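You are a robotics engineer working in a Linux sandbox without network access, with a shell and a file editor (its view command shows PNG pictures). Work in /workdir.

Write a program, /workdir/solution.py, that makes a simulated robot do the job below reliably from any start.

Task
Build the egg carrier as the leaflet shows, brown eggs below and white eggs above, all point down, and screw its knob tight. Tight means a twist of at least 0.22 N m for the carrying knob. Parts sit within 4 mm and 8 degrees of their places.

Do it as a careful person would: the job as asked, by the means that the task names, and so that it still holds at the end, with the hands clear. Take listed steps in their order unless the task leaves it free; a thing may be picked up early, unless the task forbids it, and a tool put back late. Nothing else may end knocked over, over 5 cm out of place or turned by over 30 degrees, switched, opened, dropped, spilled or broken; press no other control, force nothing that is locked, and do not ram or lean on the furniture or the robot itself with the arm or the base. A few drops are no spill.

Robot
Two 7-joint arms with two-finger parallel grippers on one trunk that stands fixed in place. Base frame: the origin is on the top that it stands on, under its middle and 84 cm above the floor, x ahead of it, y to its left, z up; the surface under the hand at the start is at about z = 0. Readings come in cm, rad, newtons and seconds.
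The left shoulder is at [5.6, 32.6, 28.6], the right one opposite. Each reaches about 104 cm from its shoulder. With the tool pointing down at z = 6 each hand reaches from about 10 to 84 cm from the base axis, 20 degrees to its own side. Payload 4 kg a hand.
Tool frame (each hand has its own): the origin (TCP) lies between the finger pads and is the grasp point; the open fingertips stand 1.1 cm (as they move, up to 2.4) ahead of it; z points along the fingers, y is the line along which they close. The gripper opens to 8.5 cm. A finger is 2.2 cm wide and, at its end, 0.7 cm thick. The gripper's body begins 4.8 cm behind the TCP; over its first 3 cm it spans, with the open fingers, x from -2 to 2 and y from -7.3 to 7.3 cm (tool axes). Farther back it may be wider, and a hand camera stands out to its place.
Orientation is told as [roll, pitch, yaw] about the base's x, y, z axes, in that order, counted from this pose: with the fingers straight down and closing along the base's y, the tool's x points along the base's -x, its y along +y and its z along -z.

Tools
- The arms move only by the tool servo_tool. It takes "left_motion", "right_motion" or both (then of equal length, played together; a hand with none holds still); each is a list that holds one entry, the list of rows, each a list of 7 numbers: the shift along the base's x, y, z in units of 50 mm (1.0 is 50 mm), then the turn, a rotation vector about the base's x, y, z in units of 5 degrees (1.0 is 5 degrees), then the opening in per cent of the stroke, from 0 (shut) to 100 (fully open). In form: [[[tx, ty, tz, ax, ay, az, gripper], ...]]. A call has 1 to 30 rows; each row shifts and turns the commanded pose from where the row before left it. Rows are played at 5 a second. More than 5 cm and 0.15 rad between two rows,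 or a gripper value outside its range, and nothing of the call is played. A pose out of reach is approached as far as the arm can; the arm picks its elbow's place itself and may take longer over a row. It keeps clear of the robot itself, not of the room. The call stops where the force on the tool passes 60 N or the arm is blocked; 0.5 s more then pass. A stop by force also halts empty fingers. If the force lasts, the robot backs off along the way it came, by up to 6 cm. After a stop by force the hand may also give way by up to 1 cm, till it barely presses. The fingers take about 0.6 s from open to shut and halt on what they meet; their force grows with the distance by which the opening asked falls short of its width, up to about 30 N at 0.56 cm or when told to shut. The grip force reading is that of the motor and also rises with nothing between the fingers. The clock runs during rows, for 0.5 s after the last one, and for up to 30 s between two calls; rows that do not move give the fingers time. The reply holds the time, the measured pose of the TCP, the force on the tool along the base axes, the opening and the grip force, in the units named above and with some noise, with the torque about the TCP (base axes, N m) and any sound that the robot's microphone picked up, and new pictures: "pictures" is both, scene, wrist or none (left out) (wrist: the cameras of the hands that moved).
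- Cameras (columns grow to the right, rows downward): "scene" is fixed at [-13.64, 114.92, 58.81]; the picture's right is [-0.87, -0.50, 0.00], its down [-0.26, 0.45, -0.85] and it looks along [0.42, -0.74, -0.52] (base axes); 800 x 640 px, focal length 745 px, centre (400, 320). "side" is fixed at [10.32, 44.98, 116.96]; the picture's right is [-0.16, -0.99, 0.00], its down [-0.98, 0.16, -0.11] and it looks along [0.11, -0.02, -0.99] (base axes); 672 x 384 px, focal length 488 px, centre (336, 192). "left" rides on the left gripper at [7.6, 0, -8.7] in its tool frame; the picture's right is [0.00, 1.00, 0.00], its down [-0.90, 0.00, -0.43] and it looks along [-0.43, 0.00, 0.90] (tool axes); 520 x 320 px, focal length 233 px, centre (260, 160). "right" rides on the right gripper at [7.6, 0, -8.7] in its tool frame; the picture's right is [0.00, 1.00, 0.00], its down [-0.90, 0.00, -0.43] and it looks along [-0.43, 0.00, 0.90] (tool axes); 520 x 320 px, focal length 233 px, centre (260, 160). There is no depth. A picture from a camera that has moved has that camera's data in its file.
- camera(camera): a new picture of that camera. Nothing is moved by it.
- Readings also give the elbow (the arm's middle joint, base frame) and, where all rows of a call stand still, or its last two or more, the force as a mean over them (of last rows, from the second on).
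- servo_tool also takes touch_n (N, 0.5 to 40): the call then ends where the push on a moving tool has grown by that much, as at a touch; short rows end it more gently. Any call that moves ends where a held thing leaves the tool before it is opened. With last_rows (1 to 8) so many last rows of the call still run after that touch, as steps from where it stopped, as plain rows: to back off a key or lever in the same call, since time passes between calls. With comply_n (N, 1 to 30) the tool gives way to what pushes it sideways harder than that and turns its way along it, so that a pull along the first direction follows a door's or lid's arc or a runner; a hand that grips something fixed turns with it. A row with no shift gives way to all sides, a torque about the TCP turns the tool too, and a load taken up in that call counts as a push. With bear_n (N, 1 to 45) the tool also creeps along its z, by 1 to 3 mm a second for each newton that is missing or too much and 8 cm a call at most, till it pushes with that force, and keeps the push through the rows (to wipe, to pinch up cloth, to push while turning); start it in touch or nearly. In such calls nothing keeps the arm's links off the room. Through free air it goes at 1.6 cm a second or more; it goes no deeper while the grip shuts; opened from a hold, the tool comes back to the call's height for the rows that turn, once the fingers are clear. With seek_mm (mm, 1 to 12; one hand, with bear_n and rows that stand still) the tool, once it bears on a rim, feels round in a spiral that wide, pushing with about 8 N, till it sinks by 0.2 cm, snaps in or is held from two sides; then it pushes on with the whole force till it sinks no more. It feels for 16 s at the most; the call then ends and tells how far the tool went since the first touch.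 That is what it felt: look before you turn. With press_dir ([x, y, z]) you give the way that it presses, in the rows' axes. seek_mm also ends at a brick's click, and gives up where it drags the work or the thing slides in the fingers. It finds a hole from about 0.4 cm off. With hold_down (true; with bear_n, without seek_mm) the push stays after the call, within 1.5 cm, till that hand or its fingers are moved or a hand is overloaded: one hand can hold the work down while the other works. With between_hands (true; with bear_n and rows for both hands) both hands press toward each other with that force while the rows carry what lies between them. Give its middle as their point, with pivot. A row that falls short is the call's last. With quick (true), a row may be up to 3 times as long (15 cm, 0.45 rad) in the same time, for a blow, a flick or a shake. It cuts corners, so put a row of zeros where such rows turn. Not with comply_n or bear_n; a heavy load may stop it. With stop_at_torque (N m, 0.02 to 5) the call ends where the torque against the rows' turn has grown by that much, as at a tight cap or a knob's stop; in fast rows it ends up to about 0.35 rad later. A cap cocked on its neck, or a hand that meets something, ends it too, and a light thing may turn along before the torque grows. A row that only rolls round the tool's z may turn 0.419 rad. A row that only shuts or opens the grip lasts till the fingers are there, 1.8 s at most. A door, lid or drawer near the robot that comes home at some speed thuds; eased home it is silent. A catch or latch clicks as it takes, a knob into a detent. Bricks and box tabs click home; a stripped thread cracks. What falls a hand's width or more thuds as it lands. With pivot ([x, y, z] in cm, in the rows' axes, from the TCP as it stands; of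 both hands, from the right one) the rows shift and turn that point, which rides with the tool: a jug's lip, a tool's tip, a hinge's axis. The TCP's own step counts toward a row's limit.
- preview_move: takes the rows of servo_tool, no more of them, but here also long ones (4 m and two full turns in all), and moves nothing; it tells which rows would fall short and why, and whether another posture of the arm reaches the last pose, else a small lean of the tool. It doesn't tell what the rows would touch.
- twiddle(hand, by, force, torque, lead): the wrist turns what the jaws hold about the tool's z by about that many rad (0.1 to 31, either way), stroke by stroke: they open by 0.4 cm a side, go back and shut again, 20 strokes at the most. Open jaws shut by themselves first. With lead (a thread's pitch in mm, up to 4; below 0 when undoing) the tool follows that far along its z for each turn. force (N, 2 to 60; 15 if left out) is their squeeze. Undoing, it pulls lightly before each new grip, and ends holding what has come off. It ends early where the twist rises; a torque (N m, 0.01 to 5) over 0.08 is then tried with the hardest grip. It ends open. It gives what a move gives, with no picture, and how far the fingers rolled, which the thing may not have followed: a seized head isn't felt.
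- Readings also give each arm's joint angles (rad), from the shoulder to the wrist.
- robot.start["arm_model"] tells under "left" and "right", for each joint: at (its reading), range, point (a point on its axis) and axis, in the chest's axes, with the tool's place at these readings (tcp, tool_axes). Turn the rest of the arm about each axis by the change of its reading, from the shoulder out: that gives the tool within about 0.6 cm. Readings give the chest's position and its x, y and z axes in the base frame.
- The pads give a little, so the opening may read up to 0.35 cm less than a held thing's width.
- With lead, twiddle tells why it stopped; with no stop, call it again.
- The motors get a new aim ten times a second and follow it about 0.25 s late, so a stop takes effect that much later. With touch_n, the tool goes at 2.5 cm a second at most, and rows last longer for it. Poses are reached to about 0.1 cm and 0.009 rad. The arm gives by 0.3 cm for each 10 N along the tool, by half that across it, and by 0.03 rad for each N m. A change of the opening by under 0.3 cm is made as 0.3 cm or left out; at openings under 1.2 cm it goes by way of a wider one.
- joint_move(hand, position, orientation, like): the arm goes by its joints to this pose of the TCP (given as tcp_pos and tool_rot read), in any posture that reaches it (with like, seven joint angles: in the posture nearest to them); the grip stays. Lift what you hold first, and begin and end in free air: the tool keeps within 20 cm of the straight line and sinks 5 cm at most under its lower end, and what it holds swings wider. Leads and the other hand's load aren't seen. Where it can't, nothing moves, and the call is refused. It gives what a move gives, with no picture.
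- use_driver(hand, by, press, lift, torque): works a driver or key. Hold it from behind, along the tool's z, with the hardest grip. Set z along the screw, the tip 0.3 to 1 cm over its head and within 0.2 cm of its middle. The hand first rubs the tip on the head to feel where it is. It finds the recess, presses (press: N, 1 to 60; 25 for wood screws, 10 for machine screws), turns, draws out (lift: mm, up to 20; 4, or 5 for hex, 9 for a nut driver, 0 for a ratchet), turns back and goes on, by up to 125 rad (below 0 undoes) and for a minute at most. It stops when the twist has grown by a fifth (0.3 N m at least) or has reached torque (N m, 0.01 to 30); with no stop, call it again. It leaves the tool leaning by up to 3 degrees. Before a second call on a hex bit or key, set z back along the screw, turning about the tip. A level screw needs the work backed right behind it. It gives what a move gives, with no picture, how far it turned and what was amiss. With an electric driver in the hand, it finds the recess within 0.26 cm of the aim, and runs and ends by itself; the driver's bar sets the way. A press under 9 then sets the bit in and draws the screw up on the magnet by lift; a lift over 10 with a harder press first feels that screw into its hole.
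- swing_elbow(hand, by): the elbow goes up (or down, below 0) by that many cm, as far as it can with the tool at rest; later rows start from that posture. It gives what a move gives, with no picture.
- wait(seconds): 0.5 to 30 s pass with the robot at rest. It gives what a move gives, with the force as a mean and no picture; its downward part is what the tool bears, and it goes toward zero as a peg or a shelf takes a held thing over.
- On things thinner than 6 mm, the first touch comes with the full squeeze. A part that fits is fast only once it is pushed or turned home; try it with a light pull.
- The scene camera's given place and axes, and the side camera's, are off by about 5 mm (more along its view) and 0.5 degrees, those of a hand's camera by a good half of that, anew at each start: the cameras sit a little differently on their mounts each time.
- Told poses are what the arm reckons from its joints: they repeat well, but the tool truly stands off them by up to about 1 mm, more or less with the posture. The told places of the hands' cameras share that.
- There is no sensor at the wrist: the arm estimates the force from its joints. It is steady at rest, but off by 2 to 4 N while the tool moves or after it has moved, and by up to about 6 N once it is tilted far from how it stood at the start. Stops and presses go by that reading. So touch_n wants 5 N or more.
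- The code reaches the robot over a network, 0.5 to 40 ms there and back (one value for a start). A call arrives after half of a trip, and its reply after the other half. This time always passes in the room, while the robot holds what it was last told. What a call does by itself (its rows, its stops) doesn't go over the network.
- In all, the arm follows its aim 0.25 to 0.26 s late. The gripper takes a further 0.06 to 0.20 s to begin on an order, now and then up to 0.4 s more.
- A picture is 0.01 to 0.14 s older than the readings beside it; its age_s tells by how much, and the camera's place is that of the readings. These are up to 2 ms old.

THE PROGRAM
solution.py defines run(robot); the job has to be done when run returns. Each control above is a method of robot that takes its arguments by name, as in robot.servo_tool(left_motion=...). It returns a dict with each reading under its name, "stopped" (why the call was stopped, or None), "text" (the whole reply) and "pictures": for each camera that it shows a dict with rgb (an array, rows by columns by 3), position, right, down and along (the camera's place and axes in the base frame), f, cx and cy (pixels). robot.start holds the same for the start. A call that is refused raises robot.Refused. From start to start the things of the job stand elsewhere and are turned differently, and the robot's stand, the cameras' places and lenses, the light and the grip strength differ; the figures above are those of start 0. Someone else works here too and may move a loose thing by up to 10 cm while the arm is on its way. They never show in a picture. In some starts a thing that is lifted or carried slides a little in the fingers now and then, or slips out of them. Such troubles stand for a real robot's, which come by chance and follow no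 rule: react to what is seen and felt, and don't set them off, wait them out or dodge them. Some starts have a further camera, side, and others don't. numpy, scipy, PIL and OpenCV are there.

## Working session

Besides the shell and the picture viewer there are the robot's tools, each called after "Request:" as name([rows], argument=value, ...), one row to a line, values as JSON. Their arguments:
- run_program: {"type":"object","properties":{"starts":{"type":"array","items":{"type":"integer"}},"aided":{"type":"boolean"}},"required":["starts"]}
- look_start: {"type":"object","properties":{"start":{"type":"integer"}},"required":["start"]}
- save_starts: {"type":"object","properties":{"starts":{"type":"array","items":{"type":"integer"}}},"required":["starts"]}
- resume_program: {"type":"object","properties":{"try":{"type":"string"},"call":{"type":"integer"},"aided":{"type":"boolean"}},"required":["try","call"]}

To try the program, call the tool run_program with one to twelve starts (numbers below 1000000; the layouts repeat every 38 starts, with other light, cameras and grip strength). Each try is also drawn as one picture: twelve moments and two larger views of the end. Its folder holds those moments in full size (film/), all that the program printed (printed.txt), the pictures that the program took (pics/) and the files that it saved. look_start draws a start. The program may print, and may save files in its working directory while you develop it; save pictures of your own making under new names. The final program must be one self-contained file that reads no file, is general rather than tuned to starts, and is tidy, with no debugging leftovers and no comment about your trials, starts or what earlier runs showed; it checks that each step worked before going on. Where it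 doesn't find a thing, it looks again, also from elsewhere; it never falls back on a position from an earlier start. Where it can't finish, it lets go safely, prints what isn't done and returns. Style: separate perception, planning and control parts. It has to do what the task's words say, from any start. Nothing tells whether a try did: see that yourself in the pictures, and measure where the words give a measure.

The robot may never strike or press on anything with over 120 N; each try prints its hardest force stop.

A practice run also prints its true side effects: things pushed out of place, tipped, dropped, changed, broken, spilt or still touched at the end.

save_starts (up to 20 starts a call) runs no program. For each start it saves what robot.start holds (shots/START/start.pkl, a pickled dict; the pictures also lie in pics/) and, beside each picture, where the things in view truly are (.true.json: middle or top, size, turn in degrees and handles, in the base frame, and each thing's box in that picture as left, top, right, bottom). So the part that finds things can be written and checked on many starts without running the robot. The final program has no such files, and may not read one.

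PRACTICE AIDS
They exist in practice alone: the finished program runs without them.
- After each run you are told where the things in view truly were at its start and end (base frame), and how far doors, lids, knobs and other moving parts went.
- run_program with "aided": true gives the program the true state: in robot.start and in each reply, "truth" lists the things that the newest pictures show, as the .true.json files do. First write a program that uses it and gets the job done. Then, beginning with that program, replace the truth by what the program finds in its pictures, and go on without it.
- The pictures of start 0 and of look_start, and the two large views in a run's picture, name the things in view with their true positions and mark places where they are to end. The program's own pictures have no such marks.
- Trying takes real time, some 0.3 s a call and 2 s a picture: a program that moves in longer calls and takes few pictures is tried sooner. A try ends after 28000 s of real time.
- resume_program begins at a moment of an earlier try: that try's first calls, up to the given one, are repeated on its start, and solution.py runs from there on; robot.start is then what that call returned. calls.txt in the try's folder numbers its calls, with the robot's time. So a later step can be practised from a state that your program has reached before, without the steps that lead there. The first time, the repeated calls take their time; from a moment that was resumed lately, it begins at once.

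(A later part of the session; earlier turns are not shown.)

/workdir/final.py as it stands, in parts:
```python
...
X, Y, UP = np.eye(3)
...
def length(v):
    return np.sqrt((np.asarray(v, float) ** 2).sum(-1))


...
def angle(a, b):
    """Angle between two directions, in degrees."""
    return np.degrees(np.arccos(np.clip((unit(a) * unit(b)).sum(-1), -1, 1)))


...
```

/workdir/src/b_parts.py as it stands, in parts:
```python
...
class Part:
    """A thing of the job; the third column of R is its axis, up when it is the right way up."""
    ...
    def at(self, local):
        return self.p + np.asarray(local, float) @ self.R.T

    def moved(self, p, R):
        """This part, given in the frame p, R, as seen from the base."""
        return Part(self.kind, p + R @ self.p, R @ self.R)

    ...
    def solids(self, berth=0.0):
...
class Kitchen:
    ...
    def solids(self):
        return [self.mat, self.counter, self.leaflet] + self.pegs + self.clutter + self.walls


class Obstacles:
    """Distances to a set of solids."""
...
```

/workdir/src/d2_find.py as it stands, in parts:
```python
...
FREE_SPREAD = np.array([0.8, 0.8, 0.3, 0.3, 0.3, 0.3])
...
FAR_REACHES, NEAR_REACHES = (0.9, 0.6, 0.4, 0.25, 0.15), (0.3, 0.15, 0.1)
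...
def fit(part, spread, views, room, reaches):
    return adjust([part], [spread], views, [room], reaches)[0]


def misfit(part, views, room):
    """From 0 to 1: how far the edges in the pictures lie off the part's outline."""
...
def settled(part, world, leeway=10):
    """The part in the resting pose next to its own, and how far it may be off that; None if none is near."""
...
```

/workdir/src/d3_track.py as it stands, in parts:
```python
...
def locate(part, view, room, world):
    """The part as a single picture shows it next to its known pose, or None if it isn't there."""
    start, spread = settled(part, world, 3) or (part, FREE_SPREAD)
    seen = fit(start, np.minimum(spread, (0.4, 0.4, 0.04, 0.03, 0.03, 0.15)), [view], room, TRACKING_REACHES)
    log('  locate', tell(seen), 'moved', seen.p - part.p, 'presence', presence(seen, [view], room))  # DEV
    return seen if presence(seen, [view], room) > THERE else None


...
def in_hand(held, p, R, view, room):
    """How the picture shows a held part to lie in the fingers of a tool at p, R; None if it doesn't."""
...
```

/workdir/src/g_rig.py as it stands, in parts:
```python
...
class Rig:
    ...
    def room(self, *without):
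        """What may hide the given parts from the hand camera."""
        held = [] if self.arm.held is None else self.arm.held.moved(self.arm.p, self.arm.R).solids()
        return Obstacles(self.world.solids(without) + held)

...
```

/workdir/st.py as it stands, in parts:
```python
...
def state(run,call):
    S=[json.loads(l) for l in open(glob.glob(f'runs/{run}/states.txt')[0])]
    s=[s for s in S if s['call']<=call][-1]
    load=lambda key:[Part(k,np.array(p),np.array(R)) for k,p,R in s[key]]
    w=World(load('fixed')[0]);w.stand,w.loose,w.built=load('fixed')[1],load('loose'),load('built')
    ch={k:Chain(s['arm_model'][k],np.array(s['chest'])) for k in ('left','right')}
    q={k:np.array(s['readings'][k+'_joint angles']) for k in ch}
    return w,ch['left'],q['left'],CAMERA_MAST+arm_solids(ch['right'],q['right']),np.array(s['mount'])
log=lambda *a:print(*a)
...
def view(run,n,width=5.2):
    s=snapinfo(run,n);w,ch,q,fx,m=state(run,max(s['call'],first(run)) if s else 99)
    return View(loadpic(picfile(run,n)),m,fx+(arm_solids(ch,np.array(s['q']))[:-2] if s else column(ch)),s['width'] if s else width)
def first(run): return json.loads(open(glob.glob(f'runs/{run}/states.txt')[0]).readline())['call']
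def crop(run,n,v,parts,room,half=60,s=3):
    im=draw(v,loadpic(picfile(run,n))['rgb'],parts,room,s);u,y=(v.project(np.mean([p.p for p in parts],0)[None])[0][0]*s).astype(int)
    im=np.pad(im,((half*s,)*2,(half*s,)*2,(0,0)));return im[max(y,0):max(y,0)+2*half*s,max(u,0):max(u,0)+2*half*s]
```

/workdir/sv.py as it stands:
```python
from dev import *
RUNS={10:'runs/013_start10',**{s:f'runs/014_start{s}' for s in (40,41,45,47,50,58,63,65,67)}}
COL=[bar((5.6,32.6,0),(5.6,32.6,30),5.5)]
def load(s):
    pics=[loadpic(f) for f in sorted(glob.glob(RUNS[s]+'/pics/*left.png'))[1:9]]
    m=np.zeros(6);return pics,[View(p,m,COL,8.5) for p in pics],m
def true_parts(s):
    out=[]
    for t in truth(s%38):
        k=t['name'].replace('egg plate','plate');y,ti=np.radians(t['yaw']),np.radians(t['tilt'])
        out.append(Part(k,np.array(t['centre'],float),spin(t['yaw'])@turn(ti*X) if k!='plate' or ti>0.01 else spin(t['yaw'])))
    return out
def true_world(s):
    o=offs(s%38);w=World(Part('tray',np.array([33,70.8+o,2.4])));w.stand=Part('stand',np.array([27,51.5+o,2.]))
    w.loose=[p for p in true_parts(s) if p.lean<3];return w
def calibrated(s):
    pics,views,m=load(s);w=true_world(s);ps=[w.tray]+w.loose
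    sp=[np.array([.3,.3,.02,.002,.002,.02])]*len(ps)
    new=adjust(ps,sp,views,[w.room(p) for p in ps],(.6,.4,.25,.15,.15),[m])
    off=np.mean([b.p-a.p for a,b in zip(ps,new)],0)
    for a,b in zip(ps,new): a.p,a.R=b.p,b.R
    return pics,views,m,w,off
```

View /workdir/view/a.png

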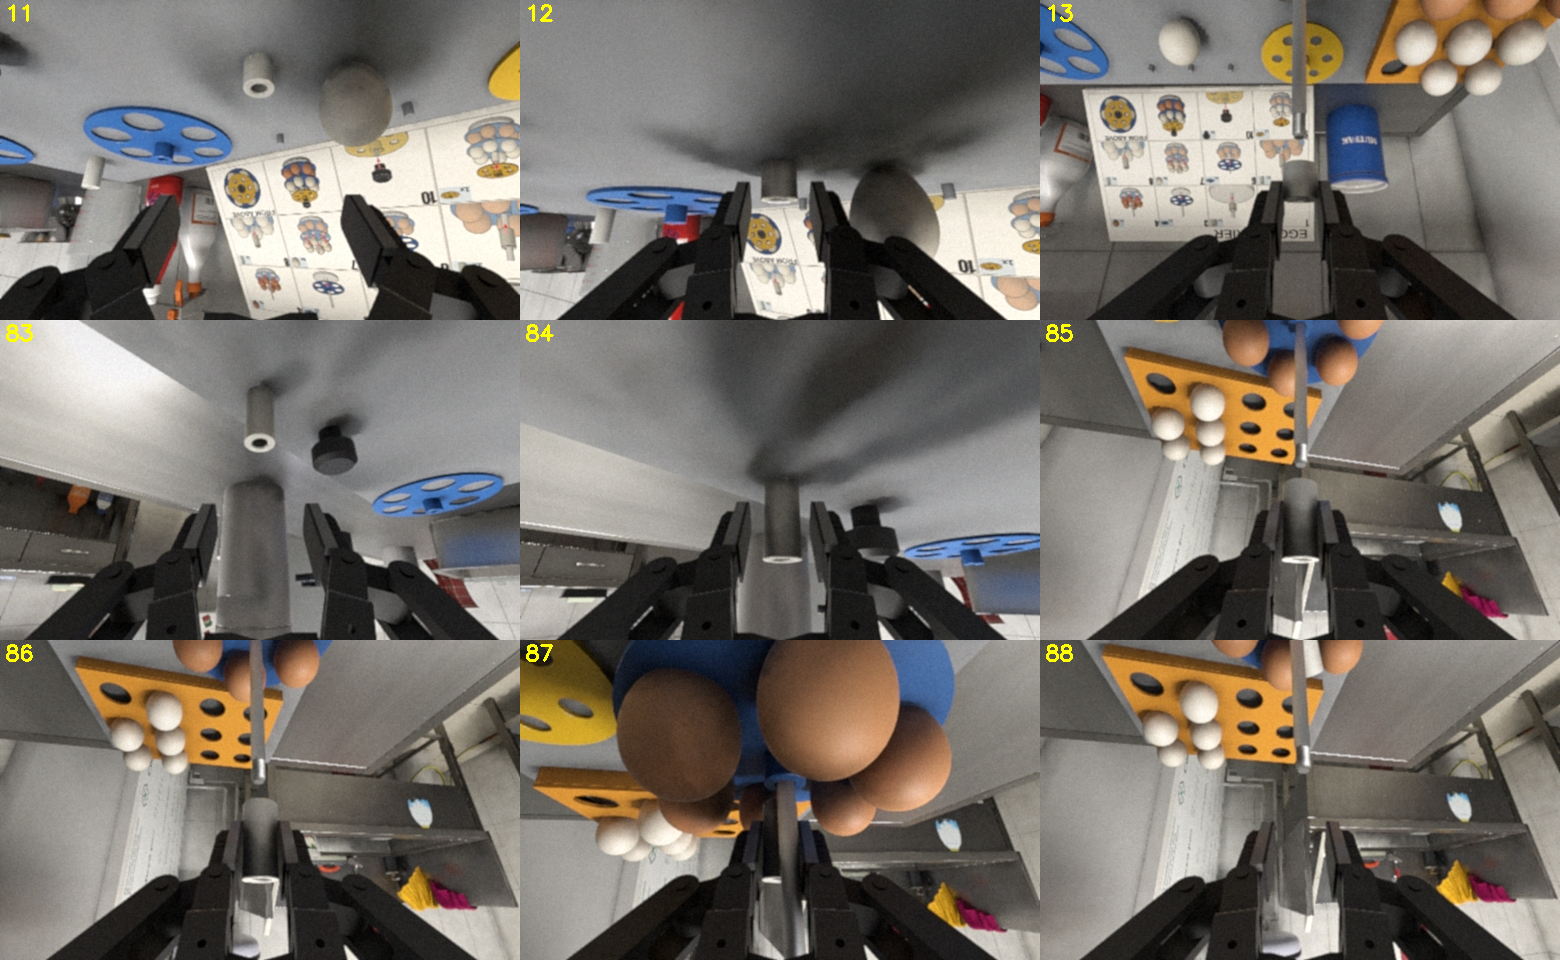

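```bash
cd /workdir && cat t30.py | head -40; ls runs | sed 's/_.*//' | uniq -c | tail -9; cat > t33.py <<'E'
import re,glob,sys,numpy as np
np.set_printoptions(precision=2,suppress=True,linewidth=200)
vec=lambda s:np.array(s.split(),float)
for d in sorted(x for p in sys.argv[1:] for x in glob.glob(f'runs/{p}*')):
    L=open(d+'/log.txt').read().split('\n')
    starts=[i for i,l in enumerate(L) if '== PLACE' in l]+[len(L)]
    for a,b in zip(starts,starts[1:]):
        if 'egg' in L[a]: continue
        blk=L[a:b];e=lambda k:[(vec(m[1]) if m else None) for l in blk if k in l for m in [re.search(r'err \[([^\]]*)\]',l)]]
        mv=[vec(re.search(r'moved \[([^\]]*)\]',l)[1]) for l in blk if ' locate ' in l]
        g=[re.search(r'tool lean ([\d.]+)',l)[1] for l in blk if 'gripped' in l]
        hs=[(vec(re.search(r'slid \[([^\]]*)\]',l)[1]),vec(re.search(r'\] \[([^\]]*)\] pres',l)[1])) for l in blk if 'in hand' in l]
        seek=[re.search(r'touch: (.*)',l)[1] for l in blk if 'first touch' in l]
        off=[re.search(r'plan (.*)',l)[1] for l in blk if 'seated' in l]
        if len(mv)<2 or not hs: continue
        print(d[5:].replace('start',''),L[a].split('PLACE ')[1][:6],'lean',g[0][:4],'mv',mv[0][:2],mv[1][:2],'slid',hs[0][0][[0,2]],round(hs[0][1][1],1),'n',len(hs),'SEEK' if seek else '',*seek,'off',*off)
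E
python t33.py 023 | cut -c1-190
```

```text
from st import *
import pickle
out=[]
for d in sorted(x for p in sys.argv[1:] for x in glob.glob(f'runs/{p}*')):
    run=d[5:];S=[json.loads(l) for l in open(d+'/snaps.txt')]
    for i,s in enumerate(S):
        if not s['held'] or 'egg' not in s['held'][0] or S[i-1]['held']: continue
        w,ch,q,fx,m=state(run,s['call']);p,R=np.array(s['p']),np.array(s['R'])
        held=Part(s['held'][0],np.array(s['held'][1]),np.array(s['held'][2]));part=held.moved(p,R)
        if part.lean>5 or length((part.p-w.stand.p)[:2])>7: continue
        T=[t for t in s['truth'] if 'egg' in t[0] and length(part.p-t[1])<1]
        if not T: continue
        v=view(run,s['n']);room=Obstacles(w.kitchen.solids())
        closing=R@Y;along=unit(part.axis-(part.axis@closing)*closing);frame=np.stack([np.cross(closing,along),closing,along],1)
        res=[part]+[adjust([part],[np.array(sp)],[v],[room],NEAR_REACHES,frame=frame)[0] for sp in ([.3,.04,.3,.1,.15,.1],[.3,.04,.3,1e-3,1e-3,1e-3],[.03,.01,.03,1e-3,1e-3,1e-3])]
        out.append(dict(run=run,call=s['call'],R=R,err=[r.p-T[0][1] for r in res],mis=[misfit(r,[v],room) for r in res],tilt=T[0][2],turn=angle(res[1].axis,part.axis),nb=sum(b.is_egg for b in w.tier()),lying=False))
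pickle.dump(out,open('t30.pkl','wb'))
E=np.array([o['err'] for o in out]);Et=np.array([np.array(o['err'])@o['R'] for o in out]);M=np.array([o['mis'] for o in out])
print(len(out),'tilt',np.bincount([o['tilt'] for o in out]))
for k,n in enumerate(('dead','free','fixedR','tight')):
    print(n,'mean',E[:,k].mean(0),'sd',E[:,k].std(0),'lat pct',np.percentile(length(E[:,k,:2]),[50,90,100]),'tool mean',Et[:,k].mean(0),'sd',Et[:,k].std(0),'misfit',np.percentile(M[:,k],[50,90,100]))
a=(E[:,0]+E[:,2])/2;print('avg',a.std(0),np.percentile(length(a[:,:2]),[50,90,100]))
print('misfit gain free vs fixedR',np.percentile(M[:,2]-M[:,1],[50,90,100]),'shift fixedR',np.percentile(length(E[:,2]-E[:,0]),[50,90,99,100]))
      1 015
      8 016
      2 017
      1 018
      1 019
      1 020
     12 021
      1 022
     12 023
023_155 short  lean 45.0 mv [0.02 0.01] [-0.06  0.07] slid [ 0.21 -0.44] 8.7 n 4 SEEK [0.65, 0.43, -0.24] [0.43, 0.28, -1.31] [0.26, 0.12, -0.42] [-0.04, 0.15, -1.15] off [-0.07  0.13  0.09]
023_155 plate  lean 44.9 mv [-0.04  0.08] [-0.   -0.06] slid [-0.    0.02] 0.0 n 2  off [0.02 0.12 0.08]
023_155 long s lean 44.8 mv [ 0.05 -0.12] [-0.03  0.08] slid [-0.12  0.12] -2.2 n 1  off [0.   0.1  0.04]
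023_155 plate  lean 29.9 mv [-0.04  0.03] [-0.01 -0.01] slid [-0.01 -0.  ] -0.2 n 1  off [0.02 0.05 0.06]
023_155 long s lean 22.6 mv [-0.01 -0.04] [0.01 0.02] slid [-0.07  0.06] 0.1 n 1  off [-0.05  0.05 -0.05]
023_155 lid [2 lean 22.5 mv [0.03 0.04] [-0.06 -0.01] slid [0.09 0.01] -0.2 n 3  off
023_155 lid [2 lean 22.5 mv [0.03 0.01] [-0.03  0.06] slid [ 0.08 -0.09] -0.5 n 1  off [-0.01  0.04  0.07]
023_155 knob [ lean 22.5 mv [-0.04  0.03] [-0.05  0.01] slid [-0.01  0.06] -0.3 n 1  off [-0.05  0.13 -0.06]
023_160 short  lean 45.2 mv [0.18 0.01] [-0.01 -0.08] slid [-0.18  0.38] -1.4 n 3 SEEK [0.09, -0.14, -1.06] [-0.01, 0.05, -0.57] off [ 0.18 -0.16  0.01]
023_160 plate  lean 44.8 mv [-0.02 -0.15] [0.02 0.01] slid [ 0.02 -0.05] -0.1 n 1  off [-0.05 -0.    0.16]
023_160 long s lean 37.4 mv [-0.04 -0.4 ] [-0.02  0.09] slid [0.02 0.01] 9.4 n 2 SEEK [-0.31, 0.25, -1.84] [-0.06, -0.03, -0.65] off [-0.09  0.02  0.06]
023_160 plate  lean 20.8 mv [0.11 0.07] [-0.05  0.02] slid [ 0.01 -0.02] -0.0 n 1  off [ 0.04 -0.11  0.17]
023_160 long s lean 37.5 mv [ 0.17 -0.08] [-0.16 -0.08] slid [0.01 0.07] -2.3 n 1 SEEK [0.08, -0.31, -7.84] off [ 0.11 -0.34  0.07]
023_160 lid [2 lean 37.4 mv [-0.07 -0.04] [-0.01  0.01] slid [-0.01  0.03] -0.3 n 1 SEEK [0.11, -0.27, -3.49] off [ 0.15 -0.3   0.13]
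023_160 knob [ lean 15.1 mv [-0.18 -0.01] [0.02 0.01] slid [-0.16  0.19] -0.1 n 1 SEEK [0.02, -0.13, -0.52] off [ 0.04 -0.12  0.04]
023_171 short  lean 37.5 mv [-0.01 -0.06] [0.04 0.08] slid [-0.01  0.  ] 0.2 n 1  off [-0.    0.01 -0.02]
023_171 plate  lean 37.4 mv [ 0.   -0.05] [-0.01 -0.  ] slid [ 0.09 -0.09] -0.0 n 1  off [0.08 0.06 0.09]
023_171 long s lean 22.2 mv [ 0.01 -0.  ] [ 0.01 -0.02] slid [0.   0.05] 0.1 n 1  off [ 0.    0.   -0.05]
023_171 plate  lean 37.4 mv [-0.02  0.02] [-0.03 -0.05] slid [-0.07 -0.11] 0.1 n 1  off [0.07 0.01 0.02]
023_171 long s lean 14.9 mv [-0.01  0.02] [ 0.04 -0.05] slid [0.08 0.05] -0.4 n 1  off [ 0.01  0.06 -0.09]
023_171 lid [2 lean 37.5 mv [ 0.02 -0.04] [ 0.   -0.03] slid [-0.02 -0.05] -0.4 n 1  off [-0.01 -0.01  0.05]
023_171 knob [ lean 22.4 mv [-0.07 -0.01] [0.06 0.01] slid [-0.01  0.05] -0.5 n 1  off [-0.03  0.07 -0.06]
023_173 short  lean 45.2 mv [ 0.04 -0.02] [ 0.16 -0.18] slid [ 0.06 -0.13] 2.3 n 1  off [ 0.1  -0.03  0.08]
023_173 plate  lean 45.2 mv [ 0.07 -0.05] [-0.03 -0.  ] slid [ 0.01 -0.08] 0.0 n 1  off [ 0.07 -0.03  0.11]
023_173 long s lean 22.4 mv [0.06 0.  ] [ 0.03 -0.  ] slid [-0.12  0.1 ] -0.2 n 1  off [ 0.    0.05 -0.13]
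023_173 plate  lean 37.4 mv [ 0.08 -0.05] [-0.02 -0.03] slid [-0.07 -0.11] 0.0 n 1  off [0.02 0.02 0.01]
023_173 long s lean 22.4 mv [ 0.08 -0.02] [0.04 0.05] slid [-0.06  0.05] -1.0 n 1  off [ 0.02  0.06 -0.04]
023_173 lid [2 lean 37.3 mv [0.02 0.05] [0.03 0.  ] slid [-0.07 -0.05] -0.5 n 1  off [-0.03  0.07 -0.03]
023_173 knob [ lean 37.5 mv [ 0.04 -0.03] [0.01 0.  ] slid [-0.08 -0.03] 1.5 n 1  off [ 0.02  0.02 -0.07]
023_175 short  lean 44.9 mv [-0.02  0.02] [ 0.04 -0.13] slid [-0.17  0.3 ] -0.9 n 3 SEEK [-0.82, -0.16, -0.15] [-0.29, -0.15, -0.04] [-0.38, -0.29, -1.05] [0.06, -0.24, -8.02] off [ 0.07 -0.
023_175 plate  lean 44.9 mv [-0.04 -0.05] [ 0.03 -0.  ] slid [-0.02  0.05] -0.0 n 1  off [-0.01 -0.02  0.08]
023_175 long s lean 30.2 mv [ 0.07 -0.02] [-0.02 -0.01] slid [ 0.06 -0.04] -0.2 n 1  off [-0.02  0.03  0.14]
023_175 plate  lean 37.4 mv [ 0.03 -0.01] [-0.03 -0.03] slid [0.03 0.01] 0.0 n 1  off [0.01 0.09 0.08]
023_175 long s lean 37.5 mv [ 0.01 -0.08] [-0.01  0.  ] slid [0.05 0.01] 0.3 n 1  off [ 0.03 -0.04  0.07]
023_175 lid [2 lean 37.1 mv [-0.02 -0.03] [-0.03 -0.02] slid [-0.   -0.02] -0.3 n 1  off [0.04 0.03 0.05]
023_175 knob [ lean 7.51 mv [ 0.05 -0.08] [-0.03 -0.  ] slid [0.06 0.04] -0.8 n 1  off [0.04 0.03 0.04]
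023_177 short  lean 44.9 mv [-0.05  0.1 ] [-0.02 -0.04] slid [ 0.14 -0.27] 8.9 n 4 SEEK [0.27, -0.37, -8.0] off [ 0.27 -0.34 -0.19]
023_177 plate  lean 44.8 mv [-0.04  0.01] [-0.01 -0.04] slid [ 0.09 -0.05] 0.0 n 1  off [-0.03 -0.06 -0.03]
023_178 short  lean 45.1 mv [-0.02  0.04] [-0.01 -0.02] slid [ 0.05 -0.09] 8.0 n 3 SEEK [-0.05, -0.26, -0.02] [0.6, -0.13, -1.41] [0.14, -0.06, -0.53] off [ 0.61 -0.23 -0.18]
023_178 plate  lean 44.6 mv [ 0.11 -0.01] [-0.02 -0.03] slid [-0.03  0.  ] -0.2 n 1  off [0.07 0.03 0.09]
023_178 long s lean 37.4 mv [0.08 0.03] [ 0.02 -0.08] slid [0.22 0.11] 10.5 n 3 SEEK [0.08, -0.1, -6.45] off [ 0.19 -0.15 -0.09]
023_178 plate  lean 23.2 mv [-0.01 -0.06] [0.02 0.01] slid [-0.11 -0.03] -0.2 n 1  off [0.02 0.08 0.  ]
023_178 long s lean 7.62 mv [ 0.13 -0.06] [-0.06 -0.05] slid [0.02 0.07] 0.1 n 1  off [ 0.1  -0.01 -0.11]
023_178 lid [2 lean 37.5 mv [-0.    0.05] [-0.   -0.04] slid [-0.02 -0.12] -0.3 n 1  off [0.05 0.05 0.09]
023_178 knob [ lean 29.9 mv [0.05 0.04] [-0.01 -0.07] slid [-0.1   0.16] -0.4 n 1  off [ 0.14 -0.11 -0.09]
023_179 short  lean 45.0 mv [-0.05  0.14] [-0.05 -0.06] slid [ 0.01 -0.1 ] 5.4 n 3 SEEK [0.17, -0.46, -7.28] off [ 0.21 -0.23 -0.11]
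023_179 plate  lean 45.0 mv [-0.05  0.02] [0.02 0.03] slid [-0.01 -0.  ] -0.2 n 1  off [-0.06  0.01  0.02]
023_179 long s lean 45.0 mv [0. 0.] [0.01 0.2 ] slid [-0.24  0.32] 0.4 n 2 SEEK [0.38, -0.24, -6.56] off [ 0.3  -0.24 -0.09]
023_179 plate  lean 29.9 mv [-0.04 -0.02] [0.01 0.04] slid [-0.02 -0.02] 0.0 n 1  off [ 0.01 -0.01  0.  ]
023_179 long s lean 14.7 mv [ 0.02 -0.  ] [0.09 0.01] slid [0.04 0.09] -0.1 n 1  off [-0.01  0.05 -0.12]
023_179 lid [2 lean 37.4 mv [-0.07  0.06] [ 0.01 -0.03] slid [-0.01 -0.06] -0.0 n 1  off [ 0.01 -0.01  0.01]
023_179 knob [ lean 29.9 mv [-0.05  0.02] [-0.01 -0.04] slid [-0.19 -0.07] -2.1 n 1  off [ 0.04 -0.05 -0.07]
023_183 short  lean 45.0 mv [-0.1   0.06] [-0.29  0.08] slid [-0.04 -0.1 ] 9.0 n 4 SEEK [-0.25, -0.07, -6.52] off [-0.33 -0.03 -0.23]
023_183 plate  lean 45.0 mv [-0.02 -0.02] [0. 0.] slid [-0.04  0.1 ] -0.0 n 1  off [ 0.07 -0.11  0.02]
023_183 long s lean 37.5 mv [0.02 0.08] [-0.2  -0.28] slid [ 0.2  -0.26] 5.2 n 2 SEEK [0.07, 1.24, -8.0] off [0.12 1.25 0.15]
023_183 long s lean 22.6 mv [0.01 0.01] [-0.01  0.02] slid [-0.09  0.04] -0.0 n 1  off [-0.07  0.02 -0.04]
023_183 plate  lean 30.0 mv [-0.07  0.01] [-0.   -0.01] slid [-0.03  0.07] 0.1 n 1  off [-0.01 -0.05 -0.05]
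023_187 short  lean 44.9 mv [0.05 0.03] [0.1 0.2] slid [ 0.05 -0.03] 3.2 n 1  off [ 0.02  0.11 -0.04]
023_187 plate  lean 45.2 mv [0.05 0.02] [-0.01 -0.01] slid [ 0.02 -0.  ] 0.2 n 1  off [ 0.01 -0.02  0.02]
023_187 long s lean 45.0 mv [0.06 0.07] [-0.25 -0.07] slid [-0.05  0.14] -0.2 n 1 SEEK [0.01, -0.25, -6.63] off [-0.01 -0.27 -0.12]Traceback (most recent call last):
  File "/workdir/t33.py", line 12, in <module>
    hs=[(vec(re.search(r'slid \[([^\]]*)\]',l)[1]),vec(re.search(r'\] \[([^\]]*)\] pres',l)[1])) for l in blk if 'in hand' in l]
             ~~~~~~~~~~~~~~~~~~~~~~~~~~~~~~~~~^^^
TypeError: 'NoneType' object is not subscriptable
```

```bash
cd /workdir && cat > t34.py <<'E'
from st import *
# real motion in the hand between the grip and the first hover
for d in sorted(x for p in sys.argv[1:] for x in glob.glob(f'runs/{p}*')):
    run=d[5:];S=[json.loads(l) for l in open(d+'/snaps.txt')];n=0;out=[]
    for i,s in enumerate(S):
        if not s['held'] or S[i-1]['held']: continue
        g=S[i-1];kind=s['held'][0];name=kind.split()[-1]
        held=Part(kind,np.array(s['held'][1]),np.array(s['held'][2]))
        loc=[]
        for x in (g,s):
            p,R=np.array(x['p']),np.array(x['R']);part=held.moved(p,R)
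            T=[t for t in x['truth'] if name in t[0] and length(part.p-t[1])<2]
            loc.append(T and ((np.array(T[0][1])-part.p),T[0][2]-part.lean,R))
        if not loc[1]: continue
        n+=1
        dp=loc[1][0]@loc[1][2]-(loc[0][0]@loc[0][2]*(1,0,1) if loc[0] else 0)
        if length(dp)>0.3 or abs(loc[1][1])>2.5: out.append(f"   p{s['n']} {kind} tool {dp} base {loc[1][2]@dp} tilt {loc[1][1]:.0f}")
    print(run,n);print('\n'.join(out))
E
python t34.py 021 023 | grep -v '^$'
```

```text
021_start114 18
   p16 short spacer tool [-0.05  0.    0.01] base [ 0.03 -0.04  0.02] tilt 179
021_start115 17
021_start116 1
021_start121 18
021_start123 16
   p16 short spacer tool [-0.11 -0.04  0.06] base [ 0.03  0.03 -0.12] tilt 177
   p49 brown egg tool [-0.03  0.08 -0.  ] base [ 0.07 -0.04  0.01] tilt 6
021_start124 19
   p19 short spacer tool [-0.22 -0.08 -0.22] base [-0.21 -0.23  0.09] tilt 0
021_start126 17
   p37 brown egg tool [ 0.02 -0.03 -0.05] base [-0.03  0.03  0.05] tilt 4
   p50 brown egg tool [-0.11  0.02  0.01] base [-0.07  0.08  0.03] tilt 6
   p55 brown egg tool [ 0.24 -0.   -0.03] base [ 0.06  0.23 -0.03] tilt 3
021_start128 12
021_start131 17
021_start134 17
   p18 short spacer tool [ 0.    0.02 -0.09] base [-0.03  0.06  0.06] tilt 3
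021_start143 6
021_start146 16
   p101 long spacer tool [0.05 0.01 0.05] base [ 0.01 -0.   -0.07] tilt 180
023_start155 17
023_start160 16
023_start171 17
023_start173 16
023_start175 17
023_start177 16
   p76 brown egg tool [-0.02  0.1  -0.  ] base [-0.05 -0.09  0.  ] tilt 5
   p83 brown egg tool [-0.02 -0.04 -0.04] base [0.04 0.02 0.04] tilt 3
   p100 brown egg tool [-0.03  0.02  0.05] base [ 0.05 -0.02 -0.04] tilt 6
   p130 brown egg tool [0.04 0.03 0.07] base [ 0.02 -0.06 -0.05] tilt 8
   p139 brown egg tool [-0.02  0.04  0.06] base [-0.04  0.03 -0.06] tilt 4
   p156 brown egg tool [0.01 0.07 0.06] base [-0.03 -0.06 -0.06] tilt 3
   p163 brown egg tool [-0.09  0.02  0.04] base [-0.02  0.09 -0.03] tilt 4
023_start178 18
   p117 white egg tool [-0.03  0.07  0.04] base [-0.07  0.05 -0.03] tilt 5
   p144 white egg tool [ 0.02 -0.07  0.01] base [-0.07  0.02 -0.02] tilt 5
023_start179 17
   p49 brown egg tool [-0.05 -0.01  0.07] base [ 0.04 -0.01 -0.07] tilt 4
   p57 brown egg tool [-0.02  0.01 -0.  ] base [0.01 0.01 0.02] tilt 4
   p63 brown egg tool [ 0.01 -0.06  0.03] base [ 0.06 -0.01 -0.03] tilt 5
023_start183 19
   p170 white egg tool [0.04 0.   0.1 ] base [-0.01 -0.   -0.1 ] tilt 6
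023_start187 17
023_start188 17
023_start189 18
```

```bash
cd /workdir && cat > t35.py <<'E'
from st import *
ims=[]
for run,kinds in (('023_start183',2),('023_start155',1),('023_start160',2),('023_start175',1),('023_start178',2)):
    S=[json.loads(l) for l in open(f'runs/{run}/snaps.txt')];c=0
    for i,s in enumerate(S):
        if not s['held'] or S[i-1]['held'] or 'spacer' not in s['held'][0] or c>=kinds: continue
        c+=1
        w,ch,q,fx,m=state(run,s['call']);p,R=np.array(s['p']),np.array(s['R'])
        held=Part(s['held'][0],np.array(s['held'][1]),np.array(s['held'][2]));part=held.moved(p,R)
        v=view(run,s['n']);room=Obstacles(w.kitchen.solids())
        seen=in_hand(held,p,R,v,room).moved(p,R)
        a=crop(run,s['n'],v,[part],room,45,4);b=crop(run,s['n'],v,[seen],room,45,4)
        ims.append(np.vstack([a,b]));print(run,s['n'],misfit(part,[v],room),misfit(seen,[v],room))
cv2.imwrite('view/a.png',np.vstack([np.hstack(ims[:4]),np.hstack(ims[4:8])])[...,::-1])
E
python t35.py | grep -v 'in hand'
```

```text
023_start183 13 0.6221405715789181 0.3206904699087568
023_start183 85 0.6513458685354956 0.3899105062882203
023_start155 13 0.5222574739343588 0.36535512720674
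023_start160 13 0.44721371613301686 0.3791796412891145
023_start160 57 0.5006941532665996 0.3826162486223994
023_start175 13 0.4814597937396382 0.3804681769940569
023_start178 13 0.6197082774201179 0.43436596862665733
023_start178 63 0.5721303292242409 0.4280924680300998
```

View /workdir/view/a.png

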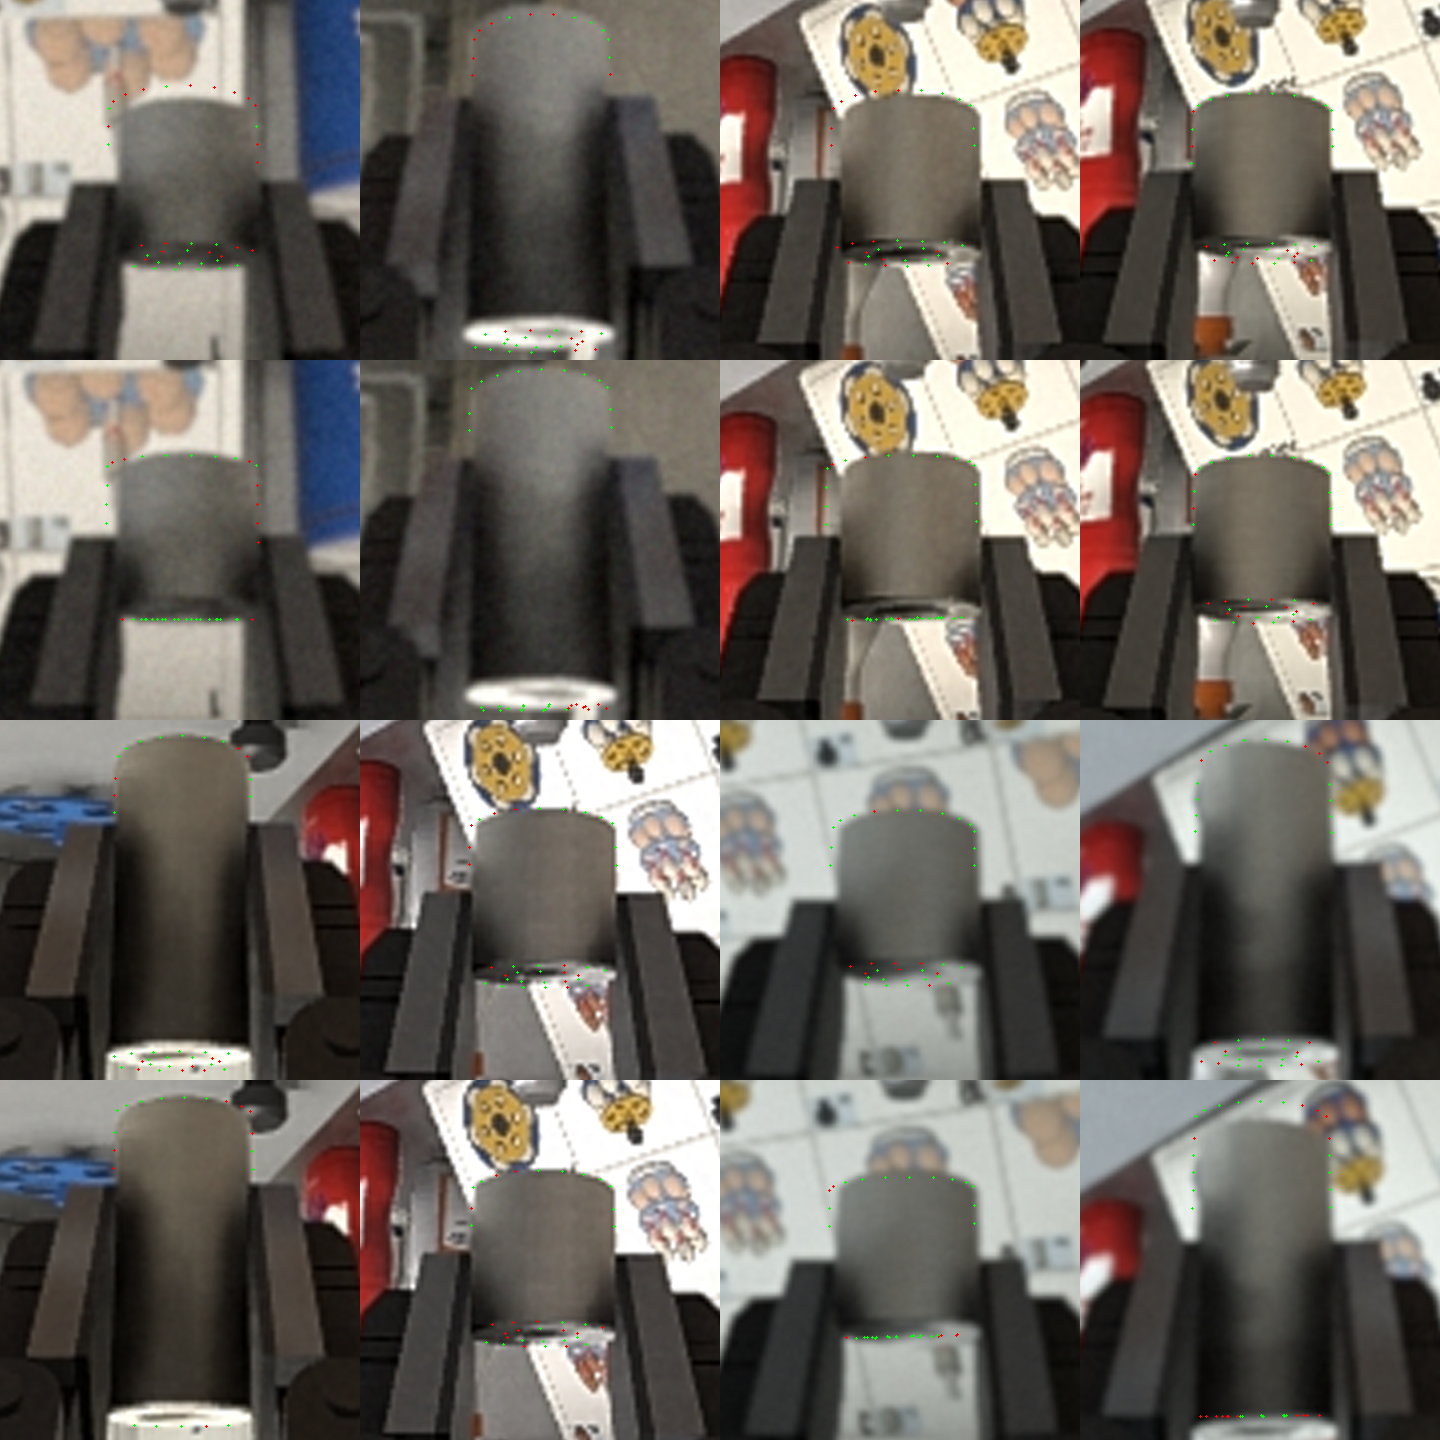

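```bash
cd /workdir && cat > t36.py <<'E'
from st import *
import pickle
log=lambda *a:None
out=[]
for d in sorted(x for p in sys.argv[1:] for x in glob.glob(f'runs/{p}*')):
    run=d[5:];S=[json.loads(l) for l in open(d+'/snaps.txt')]
    w0=state(run,first(run))[0]
    T0=[t for s in S[:10] for t in s['truth']]
    off=np.median([p.p-t[1] for p in w0.loose for t in T0 if p.kind.split()[-1] in t[0] and length(p.p-t[1])<1],0)
    for i,s in enumerate(S):
        if not s['held'] or S[i-1]['held']: continue
        kind=s['held'][0];g,h=S[i-1],S[i-2];name=kind.split()[-1]
        try: w,ch,q,fx,m=state(run,h['call'])
        except IndexError: continue
        held=Part(kind,np.array(s['held'][1]),np.array(s['held'][2]));at=held.moved(np.array(g['p']),np.array(g['R']))
        c=[p for p in w.loose if p.kind==kind and length(p.p-at.p)<1]
        T=[t for t in g['truth']+h['truth'] if name in t[0] and length(at.p-t[1])<1]
        if not c or not T or (c[0].is_egg and c[0].lean<30): continue
        part=c[0];v1,v2=view(run,h['n']),view(run,g['n']);room=w.room(part)
        l1=locate(part,v1,room,w)
        if l1 is None: continue
        l2=locate(l1,v2,room,w) or l1
        start,spread=settled(l1,w,3) or (l1,FREE_SPREAD);spread=np.minimum(spread,(0.4,0.4,0.04,0.03,0.03,0.15))
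        j1=fit(start,spread,[v1,v2],room,NEAR_REACHES);sp=spread.copy();sp[2]=.3
        j2=fit(start,sp,[v1,v2],room,NEAR_REACHES)
        R=np.array(g['R']);F=np.stack([np.cross(R[:,1],UP),R[:,1],UP],1)
        out.append(dict(run=run,n=g['n'],kind=kind,lean=angle(R[:,2],-UP),plean=part.lean,err=np.array([(x.p-T[0][1]-off)@F for x in (part,l1,l2,j1,j2)]),
                        tilt=[x.lean-T[0][2] for x in (part,l1,l2,j1,j2)]))
pickle.dump(out,open('t36.pkl','wb'))
for sel,f in (('spacer steep',lambda o:'spacer' in o['kind'] and o['lean']>30),('spacer',lambda o:'spacer' in o['kind'] and o['lean']<=30),('plate/lid',lambda o:o['kind'] in('plate','lid')),('knob',lambda o:o['kind']=='knob'),('egg',lambda o:'egg' in o['kind'])):
    E=np.array([o['err'] for o in out if f(o)]);print(sel,len(E))
    if not len(E): continue
    E=np.concatenate([E,(E[:,0:1]+E[:,4:5])/2,(E[:,0:1]+E[:,3:4])/2],1)
    for k,n in enumerate(('survey','loc1','loc2','joint','jointz','avg sz','avg sj')): print('  ',n.ljust(7),'rms',np.sqrt((E[:,k]**2).mean(0)),'max',np.abs(E[:,k]).max(0))
E
python t36.py 021 023
```

```text
spacer steep 39
   survey  rms [0.06 0.07 0.05] max [0.19 0.19 0.1 ]
   loc1    rms [0.14 0.08 0.05] max [0.46 0.28 0.09]
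   loc2    rms [0.17 0.09 0.05] max [0.38 0.28 0.09]
   joint   rms [0.13 0.08 0.05] max [0.44 0.28 0.1 ]
   jointz  rms [0.13 0.08 0.11] max [0.36 0.28 0.27]
   avg sz  rms [0.08 0.07 0.07] max [0.2  0.24 0.17]
   avg sj  rms [0.08 0.07 0.05] max [0.25 0.23 0.09]
spacer 8
   survey  rms [0.09 0.07 0.04] max [0.2  0.13 0.05]
   loc1    rms [0.08 0.07 0.03] max [0.18 0.13 0.05]
   loc2    rms [0.07 0.04 0.04] max [0.17 0.08 0.05]
   joint   rms [0.08 0.08 0.04] max [0.17 0.17 0.05]
   jointz  rms [0.09 0.05 0.16] max [0.21 0.09 0.38]
   avg sz  rms [0.08 0.06 0.09] max [0.17 0.09 0.2 ]
   avg sj  rms [0.08 0.06 0.04] max [0.15 0.09 0.05]
plate/lid 44
   survey  rms [0.07 0.08 0.06] max [0.19 0.18 0.13]
   loc1    rms [0.09 0.07 0.04] max [0.28 0.17 0.09]
   loc2    rms [0.08 0.07 0.05] max [0.22 0.19 0.1 ]
   joint   rms [0.08 0.07 0.05] max [0.2  0.17 0.11]
   jointz  rms [0.08 0.07 0.06] max [0.2  0.17 0.16]
   avg sz  rms [0.07 0.07 0.05] max [0.18 0.16 0.11]
   avg sj  rms [0.07 0.07 0.05] max [0.17 0.16 0.1 ]
knob 0
egg 28
   survey  rms [0.12 0.1  0.09] max [0.35 0.33 0.32]
   loc1    rms [0.1  0.07 0.1 ] max [0.35 0.19 0.38]
   loc2    rms [0.1  0.06 0.1 ] max [0.33 0.19 0.4 ]
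   joint   rms [0.09 0.07 0.1 ] max [0.33 0.19 0.39]
   jointz  rms [0.09 0.07 0.12] max [0.34 0.19 0.43]
   avg sz  rms [0.09 0.06 0.09] max [0.34 0.14 0.38]
   avg sj  rms [0.09 0.06 0.09] max [0.34 0.14 0.36]
```

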